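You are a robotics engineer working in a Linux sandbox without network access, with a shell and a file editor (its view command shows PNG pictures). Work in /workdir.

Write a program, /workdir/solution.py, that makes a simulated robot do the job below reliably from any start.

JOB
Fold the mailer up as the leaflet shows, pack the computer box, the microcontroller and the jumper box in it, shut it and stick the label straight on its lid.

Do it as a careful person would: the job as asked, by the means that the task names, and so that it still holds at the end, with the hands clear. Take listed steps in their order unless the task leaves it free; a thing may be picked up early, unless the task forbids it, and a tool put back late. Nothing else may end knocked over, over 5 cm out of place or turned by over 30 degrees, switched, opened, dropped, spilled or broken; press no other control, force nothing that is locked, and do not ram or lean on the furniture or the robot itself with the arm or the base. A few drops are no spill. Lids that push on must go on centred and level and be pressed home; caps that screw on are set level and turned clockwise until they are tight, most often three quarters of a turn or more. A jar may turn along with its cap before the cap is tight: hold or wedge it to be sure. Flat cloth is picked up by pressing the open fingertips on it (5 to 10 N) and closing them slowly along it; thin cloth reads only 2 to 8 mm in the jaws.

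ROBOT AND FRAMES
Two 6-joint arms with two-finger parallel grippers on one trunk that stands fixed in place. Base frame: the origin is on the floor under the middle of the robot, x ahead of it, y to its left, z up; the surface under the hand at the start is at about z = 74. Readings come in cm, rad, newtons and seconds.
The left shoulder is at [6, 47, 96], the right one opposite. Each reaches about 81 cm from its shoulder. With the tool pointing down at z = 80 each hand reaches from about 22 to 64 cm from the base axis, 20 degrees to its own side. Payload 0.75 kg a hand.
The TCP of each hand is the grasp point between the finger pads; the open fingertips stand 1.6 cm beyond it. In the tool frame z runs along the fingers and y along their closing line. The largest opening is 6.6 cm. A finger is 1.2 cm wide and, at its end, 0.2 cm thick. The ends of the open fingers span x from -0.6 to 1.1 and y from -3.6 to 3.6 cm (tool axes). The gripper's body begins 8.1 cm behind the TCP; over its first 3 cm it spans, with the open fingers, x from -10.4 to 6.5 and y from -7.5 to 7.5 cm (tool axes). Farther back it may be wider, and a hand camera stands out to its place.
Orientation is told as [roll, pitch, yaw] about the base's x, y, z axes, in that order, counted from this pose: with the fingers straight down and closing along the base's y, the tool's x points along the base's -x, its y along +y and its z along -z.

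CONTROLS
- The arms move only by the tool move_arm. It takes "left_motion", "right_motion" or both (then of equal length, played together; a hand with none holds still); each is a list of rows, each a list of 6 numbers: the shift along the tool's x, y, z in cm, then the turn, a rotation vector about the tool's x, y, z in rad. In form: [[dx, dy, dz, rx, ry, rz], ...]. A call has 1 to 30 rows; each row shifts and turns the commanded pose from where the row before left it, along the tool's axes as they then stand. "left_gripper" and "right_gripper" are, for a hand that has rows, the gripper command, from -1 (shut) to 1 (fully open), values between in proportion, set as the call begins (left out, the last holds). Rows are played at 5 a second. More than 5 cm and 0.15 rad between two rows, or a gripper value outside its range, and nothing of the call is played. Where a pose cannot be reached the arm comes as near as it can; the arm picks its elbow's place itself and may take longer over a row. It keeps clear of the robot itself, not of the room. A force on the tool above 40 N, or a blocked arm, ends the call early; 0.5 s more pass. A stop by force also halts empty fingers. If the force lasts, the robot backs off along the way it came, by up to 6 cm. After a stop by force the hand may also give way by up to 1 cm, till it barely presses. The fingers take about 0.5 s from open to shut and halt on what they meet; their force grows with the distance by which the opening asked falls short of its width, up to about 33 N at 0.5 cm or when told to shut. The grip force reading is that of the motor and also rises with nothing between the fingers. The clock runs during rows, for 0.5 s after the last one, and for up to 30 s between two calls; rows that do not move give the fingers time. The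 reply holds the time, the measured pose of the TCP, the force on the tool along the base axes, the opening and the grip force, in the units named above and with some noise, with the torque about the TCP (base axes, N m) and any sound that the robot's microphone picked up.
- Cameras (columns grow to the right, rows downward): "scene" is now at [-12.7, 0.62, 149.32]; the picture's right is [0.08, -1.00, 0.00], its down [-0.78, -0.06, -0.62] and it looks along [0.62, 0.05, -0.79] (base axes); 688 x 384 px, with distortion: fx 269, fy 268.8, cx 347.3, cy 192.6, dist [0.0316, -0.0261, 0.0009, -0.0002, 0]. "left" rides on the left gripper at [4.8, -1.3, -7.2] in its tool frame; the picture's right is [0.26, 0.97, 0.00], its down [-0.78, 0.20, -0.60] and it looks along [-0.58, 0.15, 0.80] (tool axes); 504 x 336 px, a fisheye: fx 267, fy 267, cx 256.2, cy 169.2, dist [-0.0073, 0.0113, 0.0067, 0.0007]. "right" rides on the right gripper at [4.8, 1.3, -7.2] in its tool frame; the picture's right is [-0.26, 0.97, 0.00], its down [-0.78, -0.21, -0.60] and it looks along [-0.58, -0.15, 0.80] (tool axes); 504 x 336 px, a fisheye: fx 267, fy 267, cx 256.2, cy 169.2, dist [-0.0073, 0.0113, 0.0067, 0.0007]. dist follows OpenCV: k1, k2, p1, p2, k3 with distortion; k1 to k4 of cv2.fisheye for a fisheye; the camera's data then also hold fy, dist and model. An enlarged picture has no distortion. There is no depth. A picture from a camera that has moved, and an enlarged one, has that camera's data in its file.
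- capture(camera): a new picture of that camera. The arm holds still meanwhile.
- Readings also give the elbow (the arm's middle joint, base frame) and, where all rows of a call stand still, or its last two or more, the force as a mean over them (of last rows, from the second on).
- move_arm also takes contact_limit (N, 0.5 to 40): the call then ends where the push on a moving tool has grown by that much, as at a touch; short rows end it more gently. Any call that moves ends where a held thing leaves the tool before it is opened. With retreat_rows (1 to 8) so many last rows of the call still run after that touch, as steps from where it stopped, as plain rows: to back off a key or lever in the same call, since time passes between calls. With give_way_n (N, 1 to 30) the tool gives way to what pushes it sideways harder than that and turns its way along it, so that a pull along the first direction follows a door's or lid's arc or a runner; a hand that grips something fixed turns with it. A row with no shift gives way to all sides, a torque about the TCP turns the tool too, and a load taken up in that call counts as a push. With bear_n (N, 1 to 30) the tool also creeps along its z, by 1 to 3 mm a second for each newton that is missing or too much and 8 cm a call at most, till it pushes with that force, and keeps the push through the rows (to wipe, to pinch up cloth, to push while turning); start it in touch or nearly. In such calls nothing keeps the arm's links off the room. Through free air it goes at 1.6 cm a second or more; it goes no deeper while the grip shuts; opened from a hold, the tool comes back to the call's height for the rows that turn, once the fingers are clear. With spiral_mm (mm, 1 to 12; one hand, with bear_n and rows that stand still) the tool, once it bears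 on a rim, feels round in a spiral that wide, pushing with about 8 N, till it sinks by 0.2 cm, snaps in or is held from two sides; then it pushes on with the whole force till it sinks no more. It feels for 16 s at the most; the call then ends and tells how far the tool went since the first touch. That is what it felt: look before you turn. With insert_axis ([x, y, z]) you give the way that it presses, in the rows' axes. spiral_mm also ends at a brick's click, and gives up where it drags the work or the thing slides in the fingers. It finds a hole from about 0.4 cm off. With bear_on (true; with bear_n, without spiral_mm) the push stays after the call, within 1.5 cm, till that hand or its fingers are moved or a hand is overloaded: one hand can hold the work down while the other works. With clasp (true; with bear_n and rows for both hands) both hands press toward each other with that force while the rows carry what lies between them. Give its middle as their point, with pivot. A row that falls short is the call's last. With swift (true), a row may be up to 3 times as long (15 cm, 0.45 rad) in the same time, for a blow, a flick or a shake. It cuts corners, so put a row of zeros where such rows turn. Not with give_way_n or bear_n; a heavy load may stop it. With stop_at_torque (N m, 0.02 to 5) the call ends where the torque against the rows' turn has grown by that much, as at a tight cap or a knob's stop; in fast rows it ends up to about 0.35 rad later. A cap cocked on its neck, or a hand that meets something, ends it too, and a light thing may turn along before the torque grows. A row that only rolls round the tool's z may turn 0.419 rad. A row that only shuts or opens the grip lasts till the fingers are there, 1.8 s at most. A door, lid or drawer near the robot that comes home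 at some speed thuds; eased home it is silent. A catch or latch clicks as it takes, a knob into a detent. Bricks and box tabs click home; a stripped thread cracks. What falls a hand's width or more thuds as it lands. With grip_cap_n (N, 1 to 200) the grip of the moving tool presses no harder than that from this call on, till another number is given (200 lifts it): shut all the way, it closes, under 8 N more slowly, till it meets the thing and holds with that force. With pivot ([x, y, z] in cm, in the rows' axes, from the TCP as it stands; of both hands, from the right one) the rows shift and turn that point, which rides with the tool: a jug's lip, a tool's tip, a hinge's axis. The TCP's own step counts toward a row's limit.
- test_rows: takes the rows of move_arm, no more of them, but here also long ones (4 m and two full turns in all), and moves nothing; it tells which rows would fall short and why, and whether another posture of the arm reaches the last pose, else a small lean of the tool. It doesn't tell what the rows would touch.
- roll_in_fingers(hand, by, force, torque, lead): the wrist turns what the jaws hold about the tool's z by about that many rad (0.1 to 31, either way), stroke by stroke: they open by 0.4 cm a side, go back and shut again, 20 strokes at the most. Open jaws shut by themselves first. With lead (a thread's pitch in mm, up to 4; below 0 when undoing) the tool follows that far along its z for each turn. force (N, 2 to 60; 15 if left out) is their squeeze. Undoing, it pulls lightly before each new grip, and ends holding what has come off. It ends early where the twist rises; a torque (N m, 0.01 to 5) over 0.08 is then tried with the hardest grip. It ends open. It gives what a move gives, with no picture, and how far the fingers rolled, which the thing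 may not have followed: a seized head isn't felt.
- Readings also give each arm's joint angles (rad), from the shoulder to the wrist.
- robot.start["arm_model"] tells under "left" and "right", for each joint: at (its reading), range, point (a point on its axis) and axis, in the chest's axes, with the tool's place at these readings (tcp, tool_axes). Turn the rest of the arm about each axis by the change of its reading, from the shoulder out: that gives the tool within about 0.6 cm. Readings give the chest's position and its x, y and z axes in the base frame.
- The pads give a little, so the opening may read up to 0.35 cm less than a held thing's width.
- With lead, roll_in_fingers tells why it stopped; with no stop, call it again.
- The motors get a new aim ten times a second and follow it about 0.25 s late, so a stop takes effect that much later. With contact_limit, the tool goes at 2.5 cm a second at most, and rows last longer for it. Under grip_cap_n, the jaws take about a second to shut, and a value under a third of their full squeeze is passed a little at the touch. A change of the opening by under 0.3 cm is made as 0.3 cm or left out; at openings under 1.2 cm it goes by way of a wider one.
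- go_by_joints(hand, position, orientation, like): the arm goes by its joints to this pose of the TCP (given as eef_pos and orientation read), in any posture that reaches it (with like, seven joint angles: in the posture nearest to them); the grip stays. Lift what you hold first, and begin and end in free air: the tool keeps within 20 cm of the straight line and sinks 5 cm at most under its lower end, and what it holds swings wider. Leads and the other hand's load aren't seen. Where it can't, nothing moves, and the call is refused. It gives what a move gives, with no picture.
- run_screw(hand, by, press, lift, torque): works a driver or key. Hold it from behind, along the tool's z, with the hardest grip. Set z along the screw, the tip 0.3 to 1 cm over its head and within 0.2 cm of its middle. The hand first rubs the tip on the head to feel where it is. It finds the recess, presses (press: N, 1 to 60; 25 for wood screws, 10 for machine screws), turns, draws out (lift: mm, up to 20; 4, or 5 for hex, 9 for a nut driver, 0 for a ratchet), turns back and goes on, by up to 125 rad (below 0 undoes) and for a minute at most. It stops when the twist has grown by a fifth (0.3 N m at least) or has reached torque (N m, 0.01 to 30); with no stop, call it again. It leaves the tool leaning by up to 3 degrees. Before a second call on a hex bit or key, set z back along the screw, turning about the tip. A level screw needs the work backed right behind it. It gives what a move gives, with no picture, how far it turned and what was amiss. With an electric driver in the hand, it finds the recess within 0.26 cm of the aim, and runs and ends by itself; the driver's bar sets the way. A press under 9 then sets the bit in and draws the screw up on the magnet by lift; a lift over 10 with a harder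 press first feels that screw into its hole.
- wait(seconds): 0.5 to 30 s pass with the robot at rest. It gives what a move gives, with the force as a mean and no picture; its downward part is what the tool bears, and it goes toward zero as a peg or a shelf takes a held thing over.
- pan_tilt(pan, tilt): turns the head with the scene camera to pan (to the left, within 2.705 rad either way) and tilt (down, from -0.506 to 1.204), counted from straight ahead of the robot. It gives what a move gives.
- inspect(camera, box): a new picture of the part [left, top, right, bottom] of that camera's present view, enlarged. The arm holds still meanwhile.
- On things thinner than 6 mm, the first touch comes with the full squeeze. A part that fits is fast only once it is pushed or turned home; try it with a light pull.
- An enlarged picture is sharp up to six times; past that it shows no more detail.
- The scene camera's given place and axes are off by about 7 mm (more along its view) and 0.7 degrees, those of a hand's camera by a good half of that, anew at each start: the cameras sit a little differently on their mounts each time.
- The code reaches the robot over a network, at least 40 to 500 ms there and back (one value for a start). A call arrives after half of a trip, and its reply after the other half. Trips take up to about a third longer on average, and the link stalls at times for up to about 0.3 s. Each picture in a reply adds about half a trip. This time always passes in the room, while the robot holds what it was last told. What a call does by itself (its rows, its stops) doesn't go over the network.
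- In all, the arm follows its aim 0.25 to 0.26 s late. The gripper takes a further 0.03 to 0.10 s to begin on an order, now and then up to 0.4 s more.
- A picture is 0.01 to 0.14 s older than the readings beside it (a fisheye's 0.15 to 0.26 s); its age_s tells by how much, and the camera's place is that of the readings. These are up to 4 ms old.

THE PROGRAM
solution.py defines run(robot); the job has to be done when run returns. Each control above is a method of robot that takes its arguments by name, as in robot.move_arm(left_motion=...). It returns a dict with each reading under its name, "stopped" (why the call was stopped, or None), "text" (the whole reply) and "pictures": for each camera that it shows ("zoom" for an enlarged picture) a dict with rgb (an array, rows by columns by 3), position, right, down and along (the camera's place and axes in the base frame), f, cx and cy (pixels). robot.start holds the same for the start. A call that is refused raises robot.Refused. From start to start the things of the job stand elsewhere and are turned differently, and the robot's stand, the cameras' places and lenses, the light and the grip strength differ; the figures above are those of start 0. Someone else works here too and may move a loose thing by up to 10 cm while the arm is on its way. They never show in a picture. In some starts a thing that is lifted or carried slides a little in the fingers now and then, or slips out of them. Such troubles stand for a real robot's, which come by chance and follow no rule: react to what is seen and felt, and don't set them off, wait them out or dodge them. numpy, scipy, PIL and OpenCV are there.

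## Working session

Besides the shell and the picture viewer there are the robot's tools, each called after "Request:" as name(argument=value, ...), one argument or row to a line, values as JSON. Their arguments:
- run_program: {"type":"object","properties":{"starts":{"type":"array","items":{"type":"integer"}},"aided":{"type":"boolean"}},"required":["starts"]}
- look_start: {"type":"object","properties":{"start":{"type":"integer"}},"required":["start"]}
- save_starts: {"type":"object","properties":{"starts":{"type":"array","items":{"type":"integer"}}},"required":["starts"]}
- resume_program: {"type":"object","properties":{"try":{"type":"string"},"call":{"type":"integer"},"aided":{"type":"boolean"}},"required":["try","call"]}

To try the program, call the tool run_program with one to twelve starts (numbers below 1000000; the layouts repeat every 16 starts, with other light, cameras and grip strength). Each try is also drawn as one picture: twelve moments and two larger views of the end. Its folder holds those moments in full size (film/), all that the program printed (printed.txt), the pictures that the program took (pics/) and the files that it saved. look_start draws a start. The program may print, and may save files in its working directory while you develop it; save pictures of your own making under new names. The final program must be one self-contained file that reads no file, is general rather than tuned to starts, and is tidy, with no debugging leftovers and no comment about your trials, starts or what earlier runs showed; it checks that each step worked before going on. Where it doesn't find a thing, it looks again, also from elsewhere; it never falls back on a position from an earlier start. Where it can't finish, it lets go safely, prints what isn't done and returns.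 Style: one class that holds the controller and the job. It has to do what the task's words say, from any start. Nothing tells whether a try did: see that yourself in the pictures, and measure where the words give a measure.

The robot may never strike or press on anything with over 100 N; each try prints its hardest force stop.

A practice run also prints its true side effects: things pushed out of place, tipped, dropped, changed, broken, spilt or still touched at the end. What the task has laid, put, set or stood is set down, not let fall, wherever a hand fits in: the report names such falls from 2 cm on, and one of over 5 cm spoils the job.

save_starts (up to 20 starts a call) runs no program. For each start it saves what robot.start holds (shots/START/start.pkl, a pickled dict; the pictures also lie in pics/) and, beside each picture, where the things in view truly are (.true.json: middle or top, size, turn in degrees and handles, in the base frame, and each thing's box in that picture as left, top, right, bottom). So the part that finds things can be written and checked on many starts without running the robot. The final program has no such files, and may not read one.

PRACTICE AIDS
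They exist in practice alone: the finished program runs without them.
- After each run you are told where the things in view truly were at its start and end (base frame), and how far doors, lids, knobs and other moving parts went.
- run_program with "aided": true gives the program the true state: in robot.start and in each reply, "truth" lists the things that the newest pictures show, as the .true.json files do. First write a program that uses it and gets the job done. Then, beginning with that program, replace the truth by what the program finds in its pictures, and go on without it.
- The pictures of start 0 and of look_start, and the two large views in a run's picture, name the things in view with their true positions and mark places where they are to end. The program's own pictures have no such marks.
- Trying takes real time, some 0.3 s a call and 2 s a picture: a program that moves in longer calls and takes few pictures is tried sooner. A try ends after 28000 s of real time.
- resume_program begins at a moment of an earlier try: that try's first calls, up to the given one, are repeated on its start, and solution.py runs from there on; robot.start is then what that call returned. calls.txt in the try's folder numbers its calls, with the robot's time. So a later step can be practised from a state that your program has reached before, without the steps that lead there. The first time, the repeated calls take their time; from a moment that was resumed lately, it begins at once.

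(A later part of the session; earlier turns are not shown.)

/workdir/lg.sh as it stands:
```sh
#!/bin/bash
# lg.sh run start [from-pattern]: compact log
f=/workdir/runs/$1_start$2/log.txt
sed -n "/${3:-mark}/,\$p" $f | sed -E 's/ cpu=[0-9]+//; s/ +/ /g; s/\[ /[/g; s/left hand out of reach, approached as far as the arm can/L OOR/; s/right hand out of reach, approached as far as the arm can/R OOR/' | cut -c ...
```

```bash
cd /workdir; for s in 0 14 1; do echo "#### $s"; ./lg.sh 077 $s mark 170 | grep -v "locate .* share 0\.[6-9][0-9] *$" ; done
```

```text
#### 0
== mark 0 survey () t=0.0
 [23] calibration 0.98 [29.7 -3.1 -6.8] ([29.5, -3.5], -7.0)
 [27] computer box scene [44.5 16.5 -68. ] err [0. 0.5 -0. ]
 [29] microcontroller scene [28.3 -30.2 -16.9] err [0.4 0.4 0.1]
 [31] jumper box scene [59.1 17.4 62. ] err [0.1 0.6 -0. ]
 BAD thing [59.0, 16.8, 74.8] -118.0 0
 [33] label scene [41.6 -25.8 -89. ] err [0.5 0.4 -0. ]
 strip [-35.5 24.5 64. ] work [33.4 -0.8 -6. ]
== mark 34 move_aside ('jumper box',) t=37.6
 [36] jumper box scene [59.1 17.4 61.9] err [0.1 0.6 -0.1]
 BAD thing [59.0, 16.8, 74.8] -118.0 0
 [38] jumper box hand [59. 17.3 62.1] err [0. 0.5 0.1]
 [36-46] carry jumper box [59.5 21.8 74. -96. ] 
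 [49] jumper box scene [59.4 22.5 84.2] err [0.1 0.6 0.2]
 BAD thing [59.3, 21.9, 74.8] -96.0 0
== mark 49 move_aside ('microcontroller',) t=63.6
== mark 49 move_aside ('computer box',) t=63.6
 [51] computer box scene [44.5 16.4 -68. ] err [0. 0.4 0. ]
 [53] computer box hand [44.5 16.4 -67.8] err [0. 0.4 0.2]
 [51-62] carry computer box [51. 18.4 74. -68. ] 
 [65] computer box scene [50.7 17.9 -68.8] err [0.1 0.5 0.2]
== mark 65 stand_wall (1,) t=87.6
 [66-73] slide_mailer 
 [76-88] lift_ear 1 -> 0.08
 [91-103] lift_ear -1 -> 0.04
 [106-122] raise_wall 1 0.1 -> 1.00
== mark 125 stand_wall (-1,) t=226.4
 [126-134] slide_mailer 
 [137-153] raise_wall -1 0.0 -> 1.00
== mark 156 turn_ears_in (1,) t=310.8
 [157-163] tow_mailer 
 [169-173] draw_ear 1 M [33.2, -1.1] -7.0 {'Lback ear': 55, 'back': 77, 'front': 81, 'Rback ear': -9, 'Rfront ear': -10}
 [174-179] fold_ear 1 1 M [33.3, -1.1] -7.0 {'Lback ear': 86}
 [180-185] fold_ear 1 -1 M [33.3, -1.0] -7.0 {'Lfront ear': 98, 'front': 76}
== mark 191 stand_side (1,) t=408.7
 [192] locate [33.5 -0.7 -6.1] err [0.2 0.4 0.9] share 0.78 innL:1/0
 [196-205] raise_side 1 M [33.3, -1.1] -7.0 {'Louter': 40, 'Lwall top': 4, 'Linner': 34}
 [211] locate [33.5 -0.7 -6.2] err [0.2 0.4 0.8] share 0.80 innL:34/34
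== mark 211 lock_side (1,) t=453.6
 [216-220] right_wall 1 -1 99 M [33.4, -1.2] -8.0 {'front': 88}
 [221-225] right_wall 1 1 99 M [33.0, -1.1] -5.0 {'back': 86}
 [228] locate [33.3 -0.6 -5. ] err [0.3 0.5 0. ] share 0.82 walB:88/86 earBR:0/-9 earFR:0/-10
 [228-256] roll_side 1 -> 0.00 M [32.8, -0.9] -5.0 {'Louter': 52, 'Lwall top': 34, 'Linner': 79, 'Lfront ear': 89, 'front': 86}
setback: the tabs of a side did not click into their slots
 at lock_side:1584 < persist:1493
 setback M [32.8, -0.9] -5.0 {}
 [268] locate [33. -0.4 -4.2] err [0.2 0.6 0.8] share 0.85 topL:50/34
 [272-300] roll_side 1 -> 0.00 M [32.7, -1.0] -4.0 {'front': 84}
setback: the tabs of a side did not click into their slots
 at lock_side:1584 < persist:1493 < persist:1773 < run:1646
 setback M [32.7, -1.0] -4.0 {}
Not done: locking the side on the left; folding the ears in on the right; raising the side on the right; locking the side on the right; packing the computer box; packing 
== mark 310 end t=646.6
#### 14
== mark 0 survey () t=0.0
 [23] calibration 0.77 [29.8 13.1 3.3] ([29.9, 13.1], 4.0)
 [27] computer box scene [43.5 32.2 -85.1] err [0.3 -0.1 -1.1]
 [29] microcontroller scene [24.9 -14.6 -24.1] err [-0.4 0.1 -0.1]
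 [31] jumper box scene [59.5 36. -46.7] err [0.3 -0.2 -0.7]
 [33] label scene [40.9 -11.3 -90.5] err [-0.3 -0.1 -0.5]
 strip [-21. 38.5 63.5] work [33.4 12.5 -6. ]
== mark 34 move_aside ('jumper box',) t=40.1
== mark 34 move_aside ('microcontroller',) t=40.1
== mark 34 move_aside ('computer box',) t=40.1
 [36] computer box scene [43.5 32.2 -85.2] err [0.3 -0.1 -1.2]
 [38] computer box hand [43.5 32.3 -85.2] err [0.3 0. -1.2]
 [36-46] carry computer box [51.5 33.2 74. -85.2] 
 [49] computer box scene [51.6 33.1 -84.8] err [0.3 -0.2 -0.8]
== mark 49 stand_wall (1,) t=67.7
 [50-57] slide_mailer 
 [61-74] lift_ear 1 -> 0.25
 [77-91] lift_ear -1 -> 0.11
 [96] locate [34.2 12.4 -4.3] err [0. -0. -0.3] share 0.81 earFL:25/2
 [96-107] raise_wall 1 0.2 -> 0.00
setback: the fingers missed an ear
 at stand_wall:1539 < persist:1493
 setback M [34.4, 13.1] -4.0 {}
 [117] locate [34.4 13.1 -4.5] err [-0. 0. -0.5] share 0.81 earFL:25/2
 [117-125] slide_mailer 
 [128] locate [33.9 12.7 -5.3] err [0. -0. -0.3] share 0.74 earFL:25/2
 [128-141] lift_ear 1 -> -0.07
 [145] locate [34. 12.7 -5.4] err [0.1 -0.1 -0.4] share 0.75 earFL:25/2
 [145-162] raise_wall 1 -0.1 -> 1.00
 [165] locate [32.7 13.8 -16.7] err [0. -0. -0.7] share 0.69 earBL:7/4 earFL:25/4
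== mark 165 stand_wall (-1,) t=319.8
 [166] locate [32.7 13.8 -16.7] err [0. 0. -0.7] share 0.75 earFL:6/4
 [166-175] slide_mailer 
 [180] locate [34.1 12.7 -10.1] err [0. -0. -0.1] share 0.76 earFL:9/4
 [180-189] slide_mailer 
 [192] locate [34.1 12.8 -7.8] err [0. -0.1 -0.8] share 0.79 earFL:9/4
 [192-204] raise_wall -1 0.1 -> 0.00
setback: the fingers missed an ear
 at stand_wall:1539 < persist:1493
 setback M [34.1, 13.0] -7.0 {'Rback ear': -8, 'back': 80, 'Rlid wing': -9}
 [214-227] lift_ear -1 -> 0.04
 [231] locate [34.3 13.2 -8. ] err [0.1 -0.1 -1. ] share 0.78 earFL:30/28
 [231-247] raise_wall -1 0.0 -> 1.00
 [250] locate [35.2 13. -2.5] err [0.1 0. -0.5] share 0.78 earFL:4/4
== mark 250 turn_ears_in (1,) t=511.0
 [251] locate [35.2 13. -2.5] err [0.1 0. -0.5] share 0.80 earBL:7/4 earFL:4/4
 [251-258] tow_mailer 
 [260] locate [33.4 12.4 -5.5] err [0. -0. -0.5] share 0.77 earBL:7/4 earFL:4/4
 [264-268] draw_ear 1 M [33.3, 12.2] -5.0 {'Rfront ear': -8, 'Lback ear': 51, 'front': 79}
 [269-274] fold_ear 1 1 M [33.3, 12.2] -5.0 {'Lback ear': 86}
 [275-280] fold_ear 1 -1 M [33.2, 12.2] -5.0 {'Lfront ear': 90, 'front': 76}
 [286] locate [33.1 12. -5.5] err [-0.1 0. -0.5] share 0.76 earFL:90/90
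== mark 286 stand_side (1,) t=609.4
 [287] locate [33.1 12. -5.4] err [-0.1 -0. -0.4] share 0.80 outL:0/0 innL:1/0
 [291-301] raise_side 1 M [33.2, 12.0] -5.0 {'Linner': 38, 'Louter': 41}
 [308] locate [33.2 12. -5.5] err [0. -0.1 -0.5] share 0.83 outL:40/40 innL:35/38
== mark 308 lock_side (1,) t=658.1
 [313-317] right_wall 1 -1 99 M [33.4, 12.0] -6.0 {'front': 87}
 [318-323] right_wall 1 1 99 M [32.9, 12.1] -3.0 {'Llid wing': 3, 'back': 86}
 [327] locate [32.9 12.2 -3.9] err [-0. 0.1 -0.9] share 0.78 walB:87/86 earBR:0/-8 earFR:0/-8 winR:0/-9
 [327-355] roll_side 1 -> 0.00 M [32.7, 12.3] -2.0 {'Lwall top': 34, 'Linner': 79, 'Louter': 52, 'Lfront ear': 89}
setback: the tabs of a side did not click into their slots
 at lock_side:1584 < persist:1493
 setback M [32.7, 12.3] -2.0 {}
 [367] locate [32.6 12.4 -2.8] err [0. 0.2 -0.8] share 0.78 topL:50/34 innL:58/78
 [372-400] roll_side 1 -> 0.00 M [32.4, 12.2] -1.0 {}
setback: the tabs of a side did not click into their slots
 at lock_side:1584 < persist:1493 < persist:1773 < run:1646
 setback M [32.4, 12.2] -1.0 {}
Not done: locking the side on the left; folding the ears in on the right; raising the side on the right; locking the side on the right; packing the computer box; packing 
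== mark 412 end t=859.8
#### 1
== mark 0 survey () t=0.0
 [23] calibration 0.94 [34.3 -3.7 -17.8] ([34.2, -3.4], -18.0)
 [27] computer box scene [50.5 9.9 -81.8] err [0. -0.5 0.2]
 [29] microcontroller scene [40.4 -34.3 -27.2] err [0. -0.5 -0.2]
 [31] jumper box scene [60.9 13.2 7.3] err [0.2 -0.5 -0.7]
 [33] label scene [48.9 -33.4 -89.2] err [0.1 -0.5 -0.2]
 strip [-41.5 18.5 68.5] work [34.2 -6. -6. ]
== mark 34 move_aside ('jumper box',) t=34.3
== mark 34 move_aside ('microcontroller',) t=34.3
 [36] microcontroller scene [40.4 -34.3 -27.1] err [0. -0.5 -0.1]
 [38] microcontroller hand [40.3 -34.2 -26.6] err [-0.1 -0.4 0.4]
 [36-46] carry microcontroller [40.4 -36.3 74. -27.1] 
 [49] microcontroller scene [40.6 -36.6 -27.9] err [0. -0.5 -0.9]
== mark 49 move_aside ('computer box',) t=66.7
 [51] computer box scene [50.5 9.9 -81.7] err [0. -0.5 0.3]
 [53] computer box hand [50.5 9.9 -81.7] err [0. -0.5 0.3]
 [51-62] carry computer box [52. 12.9 74. -81.7] 
 [66] computer box scene [52. 12.2 -81.1] err [0.1 -0.5 -0.1]
== mark 66 stand_wall (1,) t=88.8
 [67-75] slide_mailer 
 [78-90] lift_ear 1 -> 0.09
 [93-100] slide_mailer 
 [103-115] lift_ear -1 -> 0.01
 [118-134] raise_wall 1 0.1 -> 1.00
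 [137] locate [32.7 -3.6 -14.8] err [0.1 -0.3 0.2] share 0.77 earBR:0/-8
== mark 137 stand_wall (-1,) t=239.8
 [138] locate [32.7 -3.6 -14.8] err [0.1 -0.3 0.2] share 0.78 earBR:0/-8
 [138-144] slide_mailer 
 [147] locate [34.3 -5.6 -6.3] err [0.1 -0.3 -0.3] share 0.82 earBR:0/-8
 [147-163] raise_wall -1 0.0 -> 1.00
 [166] locate [35.2 -5.3 0.4] err [0.1 -0.3 -0.6] share 0.78 earFR:0/-10
== mark 166 turn_ears_in (1,) t=318.5
 [167] locate [35.2 -5.3 0.5] err [0.1 -0.3 -0.5] share 0.83 earFR:0/-10
 [167-173] tow_mailer 
 [175] locate [34.3 -5.9 -5.5] err [0. -0.3 -0.5] share 0.80 earBR:0/-8 earFR:0/-10
 [179-183] draw_ear 1 M [34.3, -5.5] -5.0 {'Rback ear': -8, 'Lback ear': 54, 'back': 85, 'front': 83, 'Rfront ear': -10}
 [184-189] fold_ear 1 1 M [34.3, -5.5] -5.0 {'Lback ear': 86}
 [190-195] fold_ear 1 -1 M [34.3, -5.5] -5.0 {'Lfront ear': 98, 'front': 74}
 [201] locate [34.4 -5.8 -5.5] err [0.1 -0.3 -0.5] share 0.80 earBR:0/-8 earFR:0/-10
== mark 201 stand_side (1,) t=408.8
 [202] locate [34.4 -5.8 -5.4] err [0.1 -0.3 -0.4] share 0.79 innL:-1/1 earBR:0/-8 earFR:0/-10
 [206-215] raise_side 1 M [34.3, -5.5] -5.0 {'Louter': 41, 'Lwall top': 19, 'Linner': 8}
 [221] locate [34.4 -5.8 -5.5] err [0.1 -0.3 -0.5] share 0.81 innL:21/8 earBR:0/-8 earFR:0/-10
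== mark 221 lock_side (1,) t=450.5
 [222] locate [34.4 -5.8 -5.5] err [0.1 -0.3 -0.5] share 0.81 innL:21/8 earBR:0/-8 earFR:0/-10
 [226-230] right_wall 1 -1 99 M [34.4, -5.5] -6.0 {'front': 87}
 [231-235] right_wall 1 1 99 M [34.2, -5.5] -5.0 {'back': 86, 'Llid wing': 4}
 [238] locate [34.3 -5.8 -4.8] err [0.1 -0.3 0.2] share 0.83 walB:88/86 earBR:0/-8 earFR:0/-10
 NOTE 252 roll_side:1247<lock_side:1583 ['heard: click, click']
 [238-255] roll_side 1 -> 1.00 M [34.2, -5.5] -5.0 {'Louter': 90, 'Lfront ear': 90, 'Lwall top': 82, 'Linner': 97, 'Lback ear': 90}
 [256-259] seat_side 1 
== mark 262 turn_ears_in (-1,) t=527.5
 [264] locate [34.3 -5.7 -4.8] err [0.1 -0.2 0.2] share 0.84 earBR:-6/-8 earFR:-12/-10
 [264-270] tow_mailer 
 [272] locate [34. -0.9 -6.1] err [0. -0.3 -0.1] share 0.81 earFL:98/90
 [276-280] draw_ear -1 M [34.0, -0.6] -6.0 {'Rback ear': 52, 'Lwall top': 93, 'Linner': 87, 'back': 90}
 [281-287] fold_ear -1 1 M [34.1, -0.5] -5.0 {'Rback ear': 89}
 [288-294] fold_ear -1 -1 M [34.1, -0.5] -5.0 {'front': 90, 'Rfront ear': 96}
== mark 300 stand_side (-1,) t=631.7
 [301] locate [34.2 -0.8 -4.8] err [0.1 -0.3 0.2] share 0.83 innR:3/0
 [305-314] raise_side -1 M [34.3, -0.3] -3.0 {'Rwall top': 5, 'Rinner': 37, 'Rlid wing': -3}
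 [320] locate [34.4 -0.5 -2.9] err [0.1 -0.2 0.1] share 0.87 innR:37/37
== mark 320 lock_side (-1,) t=676.9
 NOTE 336 glide:360<roll_side:1242 ['stopped in row 3 (right hand): the held thing left the tool; the commanded pose is now the measured one']
 [325-354] roll_side -1 -> 0.00 M [34.3, -0.4] -3.0 {'Rwall top': 34, 'Rinner': 72, 'Rfront ear': 89}
setback: the tabs of a side did not click into their slots
 at lock_side:1584 < persist:1493
 setback M [34.3, -0.4] -3.0 {}
 [367] locate [34.4 -0.9 -3. ] err [0. -0.4 0. ] share 0.83 topR:50/34 innR:58/72
 NOTE 382 glide:360<roll_side:1242 ['stopped in row 3 (right hand): the held thing left the tool; the commanded pose is now the measured one']
 [372-401] roll_side -1 -> 0.00 M [34.2, -0.8] -4.0 {}
setback: the tabs of a side did not click into their slots
 at lock_side:1584 < persist:1493 < persist:1773 < run:1646
 setback M [34.2, -0.8] -4.0 {}
Not done: locking the side on the right; packing the computer box; packing the microcontroller; packing the jumper box; folding the left wing; folding the right wing; shu
== mark 413 end t=842.7
```

```bash
cd /workdir; for s in 10 2; do echo "#### $s"; ./lg.sh 077 $s mark 170 | grep -v "locate .* share 0\.[6-9][0-9] " | grep -v "locate .* share 0\.[6-9][0-9]$"; done
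```

```text
#### 10
== mark 0 survey () t=0.0
 [23] calibration 0.83 [27.2 6.4 -20. ] ([27.0, 6.2], -20.0)
 [27] computer box scene [59.9 32.4 -77.4] err [0.2 0.4 1.6]
 [29] microcontroller scene [28.7 -19.4 -22.2] err [0.4 0.1 -0.2]
 [31] jumper box scene [58.9 8.8 -49.2] err [0.4 0.3 0.8]
 [33] label scene [44.1 -17.3 -84.8] err [0.4 0.1 0.2]
 strip [-26. 34. 67.] work [33.7 8.7 -6. ]
== mark 34 move_aside ('jumper box',) t=34.7
 [36] jumper box scene [58.9 8.8 -49.2] err [0.4 0.3 0.8]
 [38] jumper box hand [58.8 8.8 -49.2] err [0.3 0.3 0.8]
 [36-47] carry jumper box [61.9 17.8 74. -49.2] 
 [50] jumper box scene [61.3 17.3 -49.7] err [0.3 0.4 0.3]
== mark 50 move_aside ('microcontroller',) t=60.1
== mark 50 move_aside ('computer box',) t=60.1
== mark 50 stand_wall (1,) t=60.1
 [51-59] slide_mailer 
 [62-75] lift_ear 1 -> 0.12
 [79-92] lift_ear -1 -> 0.09
 [95-102] slide_mailer 
 [106-123] raise_wall 1 0.1 -> 1.00
== mark 126 stand_wall (-1,) t=218.6
 [127-135] slide_mailer 
 [138-154] raise_wall -1 0.1 -> 1.00
== mark 157 turn_ears_in (1,) t=300.2
 [158-164] tow_mailer 
 [170-174] draw_ear 1 M [33.4, 8.5] -6.0 {'Rback ear': -8, 'Lback ear': 53, 'back': 75, 'front': 82, 'Rfront ear': -11}
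 [175-180] fold_ear 1 1 M [33.4, 8.5] -6.0 {'Lback ear': 84}
 [181-186] fold_ear 1 -1 M [33.4, 8.5] -6.0 {'Lfront ear': 93, 'front': 75}
== mark 192 stand_side (1,) t=390.5
 [197-206] raise_side 1 M [33.5, 8.4] -7.0 {'Linner': 31, 'Lwall top': 7}
== mark 212 lock_side (1,) t=433.1
setback: the mailer could not be held down
 at pin:545 < hold_floor:1134 < lock_side:1575 < persist:1493
 setback M [33.4, 8.3] -7.0 {}
 [243-247] right_wall 1 -1 99 M [33.5, 8.2] -7.0 {'front': 88}
 [248-253] right_wall 1 1 99 M [33.3, 8.3] -6.0 {'back': 86}
 NOTE 275 roll_side:1247<lock_side:1583 ['heard: click, click']
 [256-278] roll_side 1 -> 1.00 M [33.1, 8.4] -5.0 {'Linner': 100, 'Lwall top': 80, 'Louter': 90, 'Lback ear': 90, 'Lfront ear': 90}
 [279-282] seat_side 1 
== mark 285 turn_ears_in (-1,) t=555.2
 [291-296] draw_ear -1 M [33.2, 8.4] -5.0 {'Rback ear': 54, 'Linner': 92, 'Lwall top': 87, 'back': 90}
 [297-303] fold_ear -1 1 M [33.4, 8.3] -5.0 {'Rback ear': 89}
 [304-309] fold_ear -1 -1 M [33.5, 8.4] -5.0 {'front': 91, 'Rfront ear': 92}
== mark 315 stand_side (-1,) t=638.4
 [320-329] raise_side -1 M [34.3, 8.6] -5.0 {'Rlid wing': -6, 'Rwall top': 6, 'Rinner': 32}
== mark 335 lock_side (-1,) t=682.6
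 [341-369] roll_side -1 -> 0.00 M [34.4, 8.8] -5.0 {'Rwall top': 33, 'Rinner': 78, 'Rfront ear': 89}
setback: the tabs of a side did not click into their slots
 at lock_side:1584 < persist:1493
 setback M [34.4, 8.8] -5.0 {}
setback: the mailer could not be held down
 at pin:545 < hold_floor:1134 < lock_side:1575 < persist:1493
 setback M [33.8, 9.7] -6.0 {}
Not done: locking the side on the right; packing the computer box; packing the microcontroller; packing the jumper box; folding the left wing; folding the right wing; shu
== mark 405 end t=800.1
#### 2
== mark 0 survey () t=0.0
 [23] calibration 0.95 [32.1 2.9 8.5] ([32.1, 2.5], 8.0)
 [27] computer box scene [44.3 27.4 -82.1] err [-0.3 0.5 0.9]
 [29] microcontroller scene [23.5 -20.5 33.2] err [0.2 0.4 0.2]
 [31] jumper box scene [55.1 32.3 -21.1] err [-0.3 0.7 0.9]
 BAD thing [55.4, 31.6, 74.8] -22.0 0
 [33] label scene [42.4 -17.1 -81.5] err [0.2 0.5 0.5]
 strip [-25.5 34.5 64. ] work [33.5 9.2 -6. ]
== mark 34 move_aside ('jumper box',) t=31.2
 [36] jumper box scene [55.1 32.3 -21. ] err [-0.3 0.7 1. ]
 BAD thing [55.4, 31.6, 74.8] -22.0 0
 [38] jumper box hand [55.2 32.4 -20.8] err [-0.2 0.8 1.2]
 BAD thing [55.4, 31.6, 74.8] -22.0 0
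 [36-46] carry jumper box [59.4 31.6 74. -96. ] 
 [49] jumper box scene [59.5 32.1 83.8] err [-0.3 0.8 0.8]
 BAD thing [59.8, 31.3, 74.8] -97.0 0
== mark 49 move_aside ('microcontroller',) t=55.8
== mark 49 move_aside ('computer box',) t=55.8
 [51] computer box scene [44.3 27.4 -82.1] err [-0.3 0.5 0.9]
 [53] computer box hand [44.4 27.5 -82. ] err [-0.2 0.6 1. ]
 BAD thing [44.6, 26.9, 74.8] -83.0 0
 [51-61] carry computer box [51.3 28.4 74. -82.1] 
 [64] computer box scene [51.5 29. -81.7] err [-0.3 0.6 0.3]
 BAD thing [51.8, 28.4, 74.8] -82.0 0
== mark 64 stand_wall (1,) t=74.6
 [65-73] slide_mailer 
 [76-88] lift_ear 1 -> -0.08
 [91-103] lift_ear -1 -> -0.02
 [106-122] raise_wall 1 -0.1 -> 1.00
== mark 125 stand_wall (-1,) t=203.2
 [126-134] slide_mailer 
 [137-153] raise_wall -1 -0.0 -> 1.00
== mark 156 turn_ears_in (1,) t=281.9
 [157-163] tow_mailer 
 [169-173] draw_ear 1 M [33.5, 8.7] -7.0 {'Lback ear': 52, 'Rfront ear': -10, 'Rback ear': -8, 'front': 81, 'back': 75}
 [174-179] fold_ear 1 1 M [33.5, 8.7] -7.0 {'Lback ear': 84}
 [180-185] fold_ear 1 -1 M [33.5, 8.7] -7.0 {'Lfront ear': 94, 'front': 75}
== mark 191 stand_side (1,) t=368.4
 [196-205] raise_side 1 M [33.5, 8.7] -7.0 {'Linner': 22, 'Lwall top': 5, 'Louter': 42}
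== mark 211 lock_side (1,) t=409.1
 [217-221] right_wall 1 -1 99 M [33.6, 8.8] -7.0 {'front': 87}
 [222-227] right_wall 1 1 99 M [33.6, 8.8] -7.0 {'Llid wing': 13, 'back': 84}
 NOTE 244 roll_side:1247<lock_side:1583 ['heard: click, click']
 [230-247] roll_side 1 -> 1.00 M [33.6, 8.8] -7.0 {'Lback ear': 90, 'Linner': 98, 'Lwall top': 81, 'Louter': 90, 'Lfront ear': 90}
 [248-251] seat_side 1 
== mark 255 turn_ears_in (-1,) t=485.2
 [262-266] draw_ear -1 M [34.1, 8.5] -4.0 {'Rback ear': 54, 'Linner': 92, 'Lwall top': 88, 'back': 90}
 [267-272] fold_ear -1 1 M [34.1, 8.5] -4.0 {'Rback ear': 89}
 [273-279] fold_ear -1 -1 M [34.1, 8.6] -4.0 {'Rfront ear': 90, 'front': 91}
== mark 286 stand_side (-1,) t=566.1
 [291-300] raise_side -1 M [34.4, 8.7] -2.0 {'Rinner': 24, 'Rlid wing': -6}
== mark 306 lock_side (-1,) t=610.7
 NOTE 325 roll_side:1247<lock_side:1583 ['heard: click, click']
 [311-328] roll_side -1 -> 1.00 M [34.3, 8.6] -2.0 {'Router': 90, 'Rwall top': 80, 'Rinner': 99}
 [329-332] seat_side -1 
== mark 335 pack ('computer box',) t=664.1
 [341] computer box scene [51.5 29. -81.2] err [-0.3 0.6 0.8]
 BAD thing [51.8, 28.4, 74.8] -82.0 0
 [343] computer box hand [51.4 29.1 -81.1] err [-0.4 0.7 0.9]
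 BAD thing [51.8, 28.4, 74.8] -82.0 0
 [341-352] carry computer box [34.6 11.2 74.3 -1.4] 6 
 [355] packed computer box True (array([-1. , 1.7, 1.1]), -1, 0)
== mark 355 pack ('microcontroller',) t=708.5
 [359] microcontroller scene [23.5 -20.5 33.9] err [0.2 0.4 0.9]
 [361] microcontroller hand [23.7 -20.4 33.8] err [0.4 0.5 0.8]
 [359-370] carry microcontroller [34.5 5.4 74.3 -1.4] -6 
 [373] packed microcontroller True (array([1.1, -4.1, 1.1]), 179, 0)
== mark 373 pack ('jumper box',) t=740.1
 [377] jumper box scene [59.5 32.1 83.7] err [-0.3 0.8 0.7]
 BAD thing [59.8, 31.3, 74.8] -97.0 0
 [380] jumper box hand [59.4 32.1 84.1] err [-0.4 0.8 1.1]
 BAD thing [59.8, 31.3, 74.8] -97.0 0
 [377-388] carry jumper box [34.6 10.8 76. -1.3] 0 
 [391] packed jumper box True (array([1.1, 1.6, 2.8]), 180, 0)
== mark 391 turn_wing_in (1,) t=771.4
 [392-398] tow_mailer 
 [404-409] fold_wing 1 M [33.8, 9.2] -6.0 {'Rwall top': 94, 'Rinner': 86, 'Llid wing': 94, 'lid': -2}
== mark 416 turn_wing_in (-1,) t=834.8
 [421-426] fold_wing -1 M [34.0, 9.6] -6.0 {'Rlid wing': 99}
== mark 432 shut () t=878.9
 [439-446] crease_tuck M [34.1, 9.6] -6.0 {'tuck flap': 51}
 NOTE 455 shut_lid:1409<shut:1616 ['stopped in row 5 (left hand): the held thing left the tool; the commanded pose is now the measured one']
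 [447-459] shut_lid M [34.0, 9.5] -6.0 {'Lwall top': 86, 'front': 89, 'back': 90, 'lid': 83, 'tuck flap': 95}
 [467] locate [46.5 21.8 1.2] err [14.8 47.3 0.2] share 0.00 lid:92/83 tuck:90/96 topR:90/81 winR:90/99
 BAD place
 [468] locate [35.5 -25.2 28.5] err [3.8 0.3 27.5] share 0.44 lid:24/83 tuck:20/96 topR:90/81 innR:90/98 winR:90/99
 BAD place
 BAD angle lid
 BAD angle tuck
 [469] locate [35.4 -25. 28.4] err [3.7 0.4 27.4] share 0.52 lid:70/83 tuck:75/96 topR:90/81 innR:90/98 winR:90/99
 BAD place
 BAD angle tuck
 [469-478] slide_mailer 
 [481] locate [46. 21. -5.] err [14.4 46. -5. ] share 0.00 lid:71/91 tuck:95/88 winR:90/99
 BAD place
 BAD angle lid
 [482] locate [35.2 -24.7 25.2] err [3.6 0.3 25.2] share 0.45 lid:26/91 tuck:20/88 winR:90/99
 BAD place
 BAD angle lid
 BAD angle tuck
 [483] locate [35.1 -24.6 25.2] err [3.5 0.4 25.2] share 0.51 lid:66/91 tuck:75/88 winR:90/99
 BAD place
 BAD angle lid
 [483-492] slide_mailer 
setback: the lid did not stay shut
 at shut:1621 < persist:1493
 setback M [31.9, 9.9] -7.0 {'Llid wing': 89, 'Lwall top': 88}
 [501-509] slide_mailer 
 [517-528] shut_lid M [34.1, 8.9] -5.0 {'Rwall top': 94, 'Rinner': 86}
setback: the lid did not stay shut
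 at shut:1621 < persist:1493 < persist:1773 < run:1646
 setback M [34.1, 9.0] -5.0 {}
Not done: shutting the lid; sticking the label on
== mark 539 end t=1105.2
```

```bash
cd /workdir; for s in 7 13; do echo "#### $s"; ./lg.sh 077 $s mark 170 | grep -v "locate .* share 0\.[6-9][0-9] " | grep -v "locate .* share 0\.[6-9][0-9]$"; done
```

```text
#### 7
== mark 0 survey () t=0.0
 [23] calibration 0.98 [30.4 4.2 12.2] ([30.6, 3.9], 12.0)
 [27] computer box scene [42.8 26.9 -75. ] err [-0.2 0.4 1. ]
 [29] microcontroller scene [32.6 -21.6 0.4] err [-0.2 0.3 -0.6]
 [31] jumper box scene [54.7 25.9 41.8] err [-0.2 0.4 -0.2]
 [33] label scene [39.6 -16.4 -95. ] err [-0.2 0.3 0. ]
 strip [-25.5 34. 63. ] work [33.4 8.7 -6. ]
== mark 34 move_aside ('jumper box',) t=42.4
 [36] jumper box scene [54.7 25.9 41.8] err [-0.2 0.4 -0.2]
 [38] jumper box hand [54.7 25.9 41.9] err [-0.2 0.4 -0.1]
 [36-47] carry jumper box [58.7 31.9 74. -96. ] 
 [50] jumper box scene [58.9 31.9 84.1] err [-0.1 0.4 0.1]
== mark 50 move_aside ('microcontroller',) t=80.6
== mark 50 move_aside ('computer box',) t=80.6
 [52] computer box scene [42.8 26.9 -75.1] err [-0.2 0.4 0.9]
 [54] computer box hand [42.8 26.8 -75.8] err [-0.2 0.3 0.2]
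 [52-62] carry computer box [50.8 28.9 74. -75.1] 
 [65] computer box scene [51. 28.9 -74.8] err [-0.2 0.4 0.2]
== mark 65 stand_wall (1,) t=106.0
 [66-72] slide_mailer 
 [75-87] lift_ear 1 -> -0.04
 [91-103] lift_ear -1 -> 0.11
 [106-123] raise_wall 1 -0.0 -> 1.00
== mark 126 stand_wall (-1,) t=258.4
 [127-139] raise_wall -1 0.1 -> 0.00
setback: the fingers missed an ear
 at stand_wall:1539 < persist:1493
 setback M [33.4, 8.4] -9.0 {'Rback ear': -8, 'back': 85, 'Rlid wing': -8}
 [149-162] lift_ear -1 -> 0.00
 [166-183] raise_wall -1 0.0 -> 1.00
== mark 186 turn_ears_in (1,) t=415.9
 [187-193] tow_mailer 
 [199-203] draw_ear 1 M [33.8, 8.3] -6.0 {'Lback ear': 57, 'Rfront ear': -9, 'front': 79, 'back': 75}
 [204-209] fold_ear 1 1 M [33.9, 8.4] -6.0 {'Lback ear': 88}
 [210-215] fold_ear 1 -1 M [33.9, 8.4] -6.0 {'Lfront ear': 94, 'front': 75}
== mark 221 stand_side (1,) t=516.0
 [226-235] raise_side 1 M [34.1, 8.7] -6.0 {'Louter': 44, 'Linner': 26}
== mark 241 lock_side (1,) t=564.4
 [246-250] right_wall 1 -1 99 M [34.3, 8.9] -7.0 {'front': 87}
 [251-256] right_wall 1 1 99 M [34.3, 9.0] -7.0 {'Llid wing': 9, 'back': 86}
 NOTE 274 roll_side:1248<lock_side:1583 ['heard: click, click']
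 [259-276] roll_side 1 -> 1.00 M [34.4, 9.2] -7.0 {'Louter': 90, 'Lback ear': 90, 'Lwall top': 80, 'Linner': 99, 'Lfront ear': 90}
 [277-280] seat_side 1 
== mark 284 turn_ears_in (-1,) t=656.7
 [286-292] tow_mailer 
 [298-302] draw_ear -1 M [33.7, 8.2] -6.0 {'Lwall top': 91, 'Linner': 88, 'Rback ear': 58, 'front': 88, 'back': 91}
 [303-308] fold_ear -1 1 M [33.9, 8.2] -5.0 {'Rback ear': 91}
 [309-314] fold_ear -1 -1 M [33.9, 8.2] -5.0 {'Rfront ear': 98}
== mark 320 stand_side (-1,) t=766.8
 [325-334] raise_side -1 M [34.2, 8.4] -3.0 {'Rwall top': 4, 'Rinner': 23, 'Rlid wing': -8}
== mark 340 lock_side (-1,) t=817.3
 NOTE 355 glide:360<roll_side:1242 ['stopped in row 3 (right hand): the held thing left the tool; the commanded pose is now the measured one']
 NOTE 360 roll_side:1247<lock_side:1583 ['heard: click, click']
 [345-363] roll_side -1 -> 1.00 M [34.4, 8.5] -1.0 {'Rwall top': 80, 'Rinner': 99, 'Router': 90}
 [364-367] seat_side -1 
== mark 372 pack ('computer box',) t=886.9
 [379] computer box scene None err None
 BAD thing [51.2, 28.5, 74.8] -75.0 0
 [381] computer box hand [50.9 28.9 105.3] err [-0.3 0.4 0.3]
 [379-389] carry computer box [34.7 10.9 74.3 -1.1] 6 
 [392] packed computer box True (array([0. , 2. , 1.1]), 179, 0)
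== mark 392 pack ('microcontroller',) t=932.1
 [396] microcontroller scene [32.6 -21.6 0.4] err [-0.2 0.3 -0.6]
 [399] microcontroller hand [32.7 -21.6 0.7] err [-0.1 0.3 -0.3]
 [396-408] carry microcontroller [34.6 5.1 74.3 -1.1] -6 
 [412] packed microcontroller True (array([0.9, -4. , 1.1]), -1, 0)
== mark 412 pack ('jumper box',) t=976.8
 [416] jumper box scene [58.9 31.9 84.1] err [-0.1 0.4 0.1]
 [418] jumper box hand [58.8 31.9 84.2] err [-0.2 0.4 0.2]
 [416-426] carry jumper box [34.7 10.4 76. -1.1] 0 
 [429] packed jumper box True (array([0.5, 1.3, 2.8]), -1, 0)
== mark 429 turn_wing_in (1,) t=1013.3
 [430-436] tow_mailer 
 [442-447] fold_wing 1 M [33.3, 8.3] -6.0 {'Rwall top': 85, 'Rinner': 94, 'Llid wing': 93}
== mark 453 turn_wing_in (-1,) t=1083.0
 [464-470] fold_wing -1 M [33.4, 8.2] -6.0 {'Llid wing': 91, 'Rlid wing': 99}
== mark 476 shut () t=1141.9
 [482-489] crease_tuck M [33.4, 8.2] -6.0 {'Rwall top': 95, 'Rinner': 85, 'Llid wing': 86, 'tuck flap': 50, 'lid': 0}
 NOTE 498 shut_lid:1409<shut:1616 ['stopped in row 4 (left hand): the held thing left the tool; the commanded pose is now the measured one']
 [490-502] shut_lid M [33.3, 8.1] -6.0 {'tuck flap': 94, 'lid': 85, 'back': 91, 'Rlid wing': 112}
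setback: the lid did not stay shut
 at shut:1621 < persist:1493
 setback M [33.3, 8.3] -6.0 {}
 [520-532] shut_lid M [33.3, 8.5] -6.0 {'tuck flap': 88, 'lid': 92}
== mark 538 stick_label () t=1302.0
 [543] label scene [39.6 -16.4 -95. ] err [-0.2 0.3 0. ]
 [545] label hand [39.8 -16.2 -95. ] err [-0. 0.5 -0. ]
 [543-549] peel_label 
 [553] held label True [-1.14 -2.62 16.2 ] (array([0.14, -2.03, 10.4 ]), np.float64(0.4), 37, 553)
setback: the right hand cannot reach [31.7 5.7 86. ]
 at move:317 < move:1686 < lay_label:1471 < _f:1781
 setback M [33.4, 8.8] -6.0 {'Rwall top': 94}
setback: the label was not found
 at find:875 < stick_label:1625 < persist:1493 < persist:1773
 setback M [33.4, 8.8] -6.0 {}
Not done: sticking the label on
== mark 577 end t=1381.5
#### 13
== mark 0 survey () t=0.0
 [23] calibration 0.98 [34.8 10.3 -22.7] ([34.6, 10.3], -22.0)
 [27] computer box scene [52.1 25.7 -92.7] err [0.3 -0. -0.7]
 [29] microcontroller scene [38.8 -13.5 15.8] err [0.2 0. -1.2]
 [31] jumper box scene [61. 31.4 -67.7] err [0.4 -0.2 -0.7]
 [33] label scene [48.8 -17. -90.3] err [0.2 -0.1 -0.3]
 strip [-26. 33.5 69. ] work [34.2 8.2 -6. ]
== mark 34 move_aside ('jumper box',) t=44.1
== mark 34 move_aside ('microcontroller',) t=44.1
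 [36] microcontroller scene [38.8 -13.5 15.7] err [0.2 0. -1.3]
 [38] microcontroller hand [38.9 -13.5 16.2] err [0.3 0. -0.8]
 [36-47] carry microcontroller [42.3 -15.5 74. 84. ] 
 [50] microcontroller scene [42. -15.5 -98.1] err [0.1 0. -0.1]
== mark 50 move_aside ('computer box',) t=87.1
== mark 50 stand_wall (1,) t=87.1
 [51-57] slide_mailer 
 [60-66] slide_mailer 
 [69-82] lift_ear 1 -> 0.14
 [86-94] slide_mailer 
 [97-110] lift_ear -1 -> 0.13
 [113-129] raise_wall 1 0.1 -> 1.00
== mark 132 stand_wall (-1,) t=283.5
 [133-139] slide_mailer 
 [143-160] raise_wall -1 0.1 -> 1.00
== mark 163 turn_ears_in (1,) t=372.9
 [164-170] tow_mailer 
 [176-180] draw_ear 1 M [33.9, 8.0] -6.0 {'Lback ear': 54, 'front': 81, 'back': 73, 'Rback ear': -7, 'Rfront ear': -10}
 [181-186] fold_ear 1 1 M [34.0, 8.1] -6.0 {'Lback ear': 86}
 [187-192] fold_ear 1 -1 M [34.0, 8.1] -6.0 {'Lfront ear': 94, 'front': 76}
== mark 198 stand_side (1,) t=474.1
 [203-212] raise_side 1 M [34.3, 8.5] -6.0 {'Louter': 44, 'Linner': 23}
== mark 218 lock_side (1,) t=522.4
 [224-228] right_wall 1 -1 99 M [34.5, 8.8] -7.0 {'front': 88}
 [229-234] right_wall 1 1 99 M [34.5, 8.9] -6.0 {'back': 86, 'Llid wing': 9}
 NOTE 252 roll_side:1247<lock_side:1583 ['heard: click, click']
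 [238-255] roll_side 1 -> 1.00 M [34.6, 8.9] -6.0 {'Louter': 90, 'Lwall top': 81, 'Lfront ear': 90, 'Linner': 98, 'Lback ear': 90}
 [256-259] seat_side 1 
== mark 262 turn_ears_in (-1,) t=615.5
 [268-273] draw_ear -1 M [34.8, 8.7] -5.0 {'Lwall top': 93, 'Linner': 87, 'back': 89, 'Rback ear': 56}
 [274-279] fold_ear -1 1 M [35.0, 8.7] -5.0 {'Rback ear': 89}
 [280-285] fold_ear -1 -1 M [35.0, 8.6] -5.0 {'Rfront ear': 101}
== mark 291 stand_side (-1,) t=705.8
 [297-308] raise_side -1 M [35.3, 9.1] -2.0 {'Rinner': 22, 'Rwall top': 5, 'Rlid wing': -7}
== mark 314 lock_side (-1,) t=761.5
setback: the mailer could not be held down
 at pin:545 < hold_floor:1134 < lock_side:1575 < persist:1493
 setback M [34.9, 9.6] -2.0 {}
 NOTE 359 roll_side:1247<lock_side:1583 ['heard: click, click']
 [345-362] roll_side -1 -> 1.00 M [34.9, 9.8] -2.0 {'front': 89, 'Rinner': 99, 'Rwall top': 80, 'Router': 90, 'Rfront ear': 90}
 [363-366] seat_side -1 
== mark 370 pack ('computer box',) t=875.0
 [376] computer box scene None err None
 BAD thing [51.8, 25.7, 74.8] -92.0 0
 [378] computer box hand [52.1 25.8 -92.6] err [0.3 0.1 -0.6]
 [376-387] carry computer box [35.8 12.1 74.3 -2.7] 6 
 [390] packed computer box True (array([-0.1, 2. , 1.1]), 1, 0)
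== mark 390 pack ('microcontroller',) t=926.9
 [394] microcontroller scene [42. -15.5 -98.1] err [0.1 0. -0.1]
setback: the microcontroller is out of reach
 at carry:1293 < _f:1781 < pack:1595 < persist:1493
 setback M [35.0, 9.8] -2.0 {}
 [402] microcontroller scene [42. -15.5 -98.1] err [0.1 0. -0.1]
setback: the microcontroller is out of reach
 at carry:1293 < _f:1781 < pack:1595 < persist:1493
 setback M [35.0, 9.8] -2.0 {}
Not done: packing the microcontroller; packing the jumper box; folding the left wing; folding the right wing; shutting the lid; sticking the label on
== mark 407 end t=950.6
```

```bash
cd /workdir; for s in 3 12 15; do echo "#### $s"; ./lg.sh 077 $s mark 170 | grep -v "locate .* share 0\.[6-9][0-9] " | grep -v "locate .* share 0\.[6-9][0-9]$" | grep -v "^ \[[0-9]*-[0-9]*\] \(slide\|tow\|lift\|draw\|fold_ear\|seat\|right_w\)"; done
```

```text
#### 3
== mark 0 survey () t=0.0
 [23] calibration 0.96 [34.9 -0.4 -5.3] ([34.5, -0.3], -4.0)
 [27] computer box scene [49.9 21.2 -86.8] err [0.7 -0.4 -0.8]
 BAD thing [49.2, 21.6, 74.8] -86.0 0
 [29] microcontroller scene [29.1 -25.9 -0.6] err [-0.2 -0. -1.6]
 [31] jumper box scene [63.6 23.6 -38.9] err [0.8 -0.6 -0.9]
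 BAD thing [62.8, 24.2, 74.8] -38.0 0
 [33] label scene [47.8 -23.6 -81.5] err [-0.1 -0.3 -1.5]
 strip [-31. 28.5 70.5] work [34.2 3.2 -6. ]
== mark 34 move_aside ('jumper box',) t=31.0
== mark 34 move_aside ('microcontroller',) t=31.0
== mark 34 move_aside ('computer box',) t=31.0
 [36] computer box scene [49.9 21.2 -86.9] err [0.7 -0.4 -0.9]
 BAD thing [49.2, 21.6, 74.8] -86.0 0
 [38] computer box hand [49.8 21.1 -87.3] err [0.6 -0.5 -1.3]
 BAD thing [49.2, 21.6, 74.8] -86.0 0
setback: the computer box is not in the hand
 at check:1306 < carry:1314 < _f:1781 < move_aside:1527
 setback M [34.5, -0.3] -4.0 {}
 [52] computer box scene None err None
 BAD thing [48.6, 21.5, 76.8] -87.0 90
 [56] computer box scene None err None
 BAD thing [48.6, 21.5, 76.8] -87.0 90
 [58] computer box hand None err None
 BAD thing [48.6, 21.5, 76.8] -87.0 90
 [61] computer box hand None err None
 BAD thing [48.6, 21.5, 76.8] -87.0 90
setback: the computer box was not found
 at find:875 < move_aside:1524 < persist:1493 < persist:1773
 setback M [34.5, -0.3] -4.0 {}
Not done: moving the computer box out of the way; standing the back wall up; standing the front wall up; folding the ears in on the left; raising the side on the left; lo
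== mark 67 end t=85.5
#### 12
== mark 0 survey () t=0.0
 [23] calibration 0.97 [30.4 -12.1 1.9] ([30.0, -12.3], 2.0)
 [27] computer box scene [44.7 10.6 79.3] err [0.7 0. -0.7]
 BAD thing [44.0, 10.6, 74.8] -100.0 0
 [29] microcontroller scene [32.7 -36. -4.9] err [0.2 0.2 -0.9]
 [31] jumper box scene [58.1 8.3 4.3] err [0.7 0. -0.7]
 BAD thing [57.4, 8.3, 74.8] -175.0 0
 [33] label scene [43.7 -33.2 -87.4] err [0.2 0.1 -0.4]
 strip [-41. 19. 65.5] work [33.7 -6. -6. ]
== mark 34 move_aside ('jumper box',) t=32.5
== mark 34 move_aside ('microcontroller',) t=32.5
== mark 34 move_aside ('computer box',) t=32.5
 [36] computer box scene [44.7 10.6 79.3] err [0.7 0. -0.7]
 BAD thing [44.0, 10.6, 74.8] -100.0 0
 [38] computer box hand [44.7 10.6 79.3] err [0.7 -0. -0.7]
 BAD thing [44.0, 10.6, 74.8] -100.0 0
setback: the computer box is not in the hand
 at check:1306 < carry:1314 < _f:1781 < move_aside:1527
 setback M [30.0, -12.3] 2.0 {}
 [52] computer box scene [44.4 10.7 80.2] err [0.7 0.1 -0.8]
 BAD thing [43.7, 10.6, 74.8] -99.0 0
 [55] computer box hand [44.3 10.6 80.5] err [0.6 -0. -0.5]
 BAD thing [43.7, 10.6, 74.8] -99.0 0
 [52-64] carry computer box [57.7 16.6 74. -6. ] 
 [67] computer box scene [58. 16.2 -6.3] err [0.9 -0. -0.3]
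 BAD thing [57.1, 16.2, 74.8] 174.0 0
== mark 67 stand_wall (1,) t=92.1
setback: the left hand cannot reach [45.2 5.3 74.6]
 at move:317 < move:1686 < raise_wall:1112 < _f:1781
 setback M [33.6, -4.7] -5.0 {'Lback ear': 16}
setback: the left hand cannot reach [45.4 5. 74.6]
 at move:317 < move:1686 < raise_wall:1112 < _f:1781
 setback M [33.7, -4.6] -6.0 {}
Not done: standing the back wall up; standing the front wall up; folding the ears in on the left; raising the side on the left; locking the side on the left; folding the 
== mark 153 end t=238.4
#### 15
== mark 0 survey () t=0.0
 [23] calibration 0.96 [33.8 -1.1 11.2] ([33.6, -1.4], 11.0)
 [27] computer box scene [47.6 21.3 -78.3] err [-0. 0.4 0.7]
 [29] microcontroller scene [40.3 -26.1 -16.6] err [0.3 0.3 -0.6]
 [31] jumper box scene [59.2 23.9 34.8] err [0.1 0.5 -0.2]
 [33] label scene [46.5 -22.1 -80.1] err [0.3 0.3 0.9]
 strip [-30.5 29. 69. ] work [34.1 3.7 -6. ]
== mark 34 move_aside ('jumper box',) t=41.3
 [36] jumper box scene [59.2 23.9 34.8] err [0.1 0.5 -0.2]
 [38] jumper box hand [59. 24. 34.8] err [-0.1 0.6 -0.2]
 BAD thing [59.1, 23.4, 74.8] -145.0 0
 [36-46] carry jumper box [61.2 24.9 74. 34.8] 
 [49] jumper box scene [61.7 25.4 34. ] err [0.1 0.5 0. ]
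== mark 49 move_aside ('microcontroller',) t=73.1
== mark 49 move_aside ('computer box',) t=73.1
 [51] computer box scene [47.6 21.3 -78.3] err [-0. 0.4 0.7]
 [53] computer box hand [47.5 21.4 -78.6] err [-0.1 0.5 0.4]
 [51-61] carry computer box [52.1 22.3 74. -78.3] 
 [64] computer box scene [52.3 22.6 -77.4] err [-0. 0.4 0.6]
== mark 64 stand_wall (1,) t=97.5
 [114-130] raise_wall 1 -0.1 -> 1.00
== mark 133 stand_wall (-1,) t=262.8
 [144-160] raise_wall -1 0.0 -> 1.00
== mark 163 turn_ears_in (1,) t=349.0
== mark 198 stand_side (1,) t=449.7
 [203-212] raise_side 1 M [34.0, 3.3] -7.0 {'Lwall top': 8, 'Linner': 18, 'Louter': 43}
== mark 218 lock_side (1,) t=498.0
 NOTE 249 roll_side:1247<lock_side:1583 ['heard: click, click']
 [235-252] roll_side 1 -> 1.00 M [34.0, 3.4] -7.0 {'Lwall top': 82, 'Linner': 97, 'Louter': 90, 'Lback ear': 90, 'Lfront ear': 90}
== mark 259 turn_ears_in (-1,) t=586.5
setback: the left hand did not get to [32.6 8.9 79.4]
 at travel:518 < pin:536 < hold_floor:1134 < turn_ears_in:1550
 setback M [33.8, 1.4] -8.0 9 {'Lwall top': 93, 'Linner': 86, 'back': 88}
== mark 304 stand_side (-1,) t=714.2
 [309-318] raise_side -1 M [34.0, 3.2] -6.0 {'Rinner': 38, 'Rlid wing': -8}
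== mark 324 lock_side (-1,) t=764.4
setback: the left hand did not get to [32.6 8.6 79.4]
 at travel:518 < pin:536 < hold_floor:1134 < lock_side:1575
 setback M [34.4, 1.8] -9.0 19 {'Llid wing': 18, 'lid': 23, 'back': 87}
 [344-372] roll_side -1 -> 0.00 M [38.5, -0.5] -28.0 90 {'Router': 44, 'Rwall top': 2, 'back': 90}
setback: the tabs of a side did not click into their slots
 at lock_side:1584 < persist:1493 < persist:1773 < run:1646
 setback M [38.5, -0.5] -28.0 90 {}
Not done: locking the side on the right; packing the computer box; packing the microcontroller; packing the jumper box; folding the left wing; folding the right wing; shu
== mark 383 end t=879.9
```

```bash
cd /workdir; ls runs/077_start0 | head -30; sed -n 228,258p runs/077_start0/calls.txt | cut -c1-220; cat load.py
```

```text
calls.txt
film
film.png
log.txt
pics
printed.txt
seen.pkl
solution.py
state_0.pkl
state_125.pkl
state_156.pkl
state_191.pkl
state_211.pkl
state_310.pkl
state_34.pkl
state_49.pkl
state_65.pkl
228 487.8 s inspect
229 490.5 s move_arm
230 491.9 s move_arm
231 495.2 s move_arm
232 498.1 s move_arm
233 499.5 s move_arm
234 501.1 s move_arm
235 503.1 s move_arm
236 504.4 s move_arm
237 506.0 s move_arm
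238 507.5 s move_arm
239 509.1 s move_arm
240 511.0 s move_arm
241 512.9 s move_arm
242 515.2 s move_arm
243 516.8 s move_arm
244 518.4 s move_arm
245 520.2 s move_arm
246 521.6 s move_arm
247 524.0 s move_arm
248 525.6 s move_arm
249 527.2 s move_arm
250 528.9 s move_arm
251 530.3 s move_arm
252 532.7 s move_arm
253 534.4 s move_arm
254 536.0 s move_arm
255 537.5 s move_arm
256 538.9 s move_arm
257 539.2 s inspect
258 539.6 s inspect
import glob,re,ast,pickle,time,sys,types,json
exec(''.join(open(f).read() for f in sorted(glob.glob('/workdir/src/[a-y]_*.py'))))
np.set_printoptions(precision=2,suppress=True,linewidth=200)
def loadpic(f):
    c=json.load(open(f.replace('.png','.json'))); c['rgb']=cv2.imread(f)[:,:,::-1].copy(); return c
def job(run,n):
    J=MailerJob.__new__(MailerJob); J.__dict__.update(pickle.load(open(f'/workdir/runs/{run}/state_{n}.pkl','rb'))); return J
```

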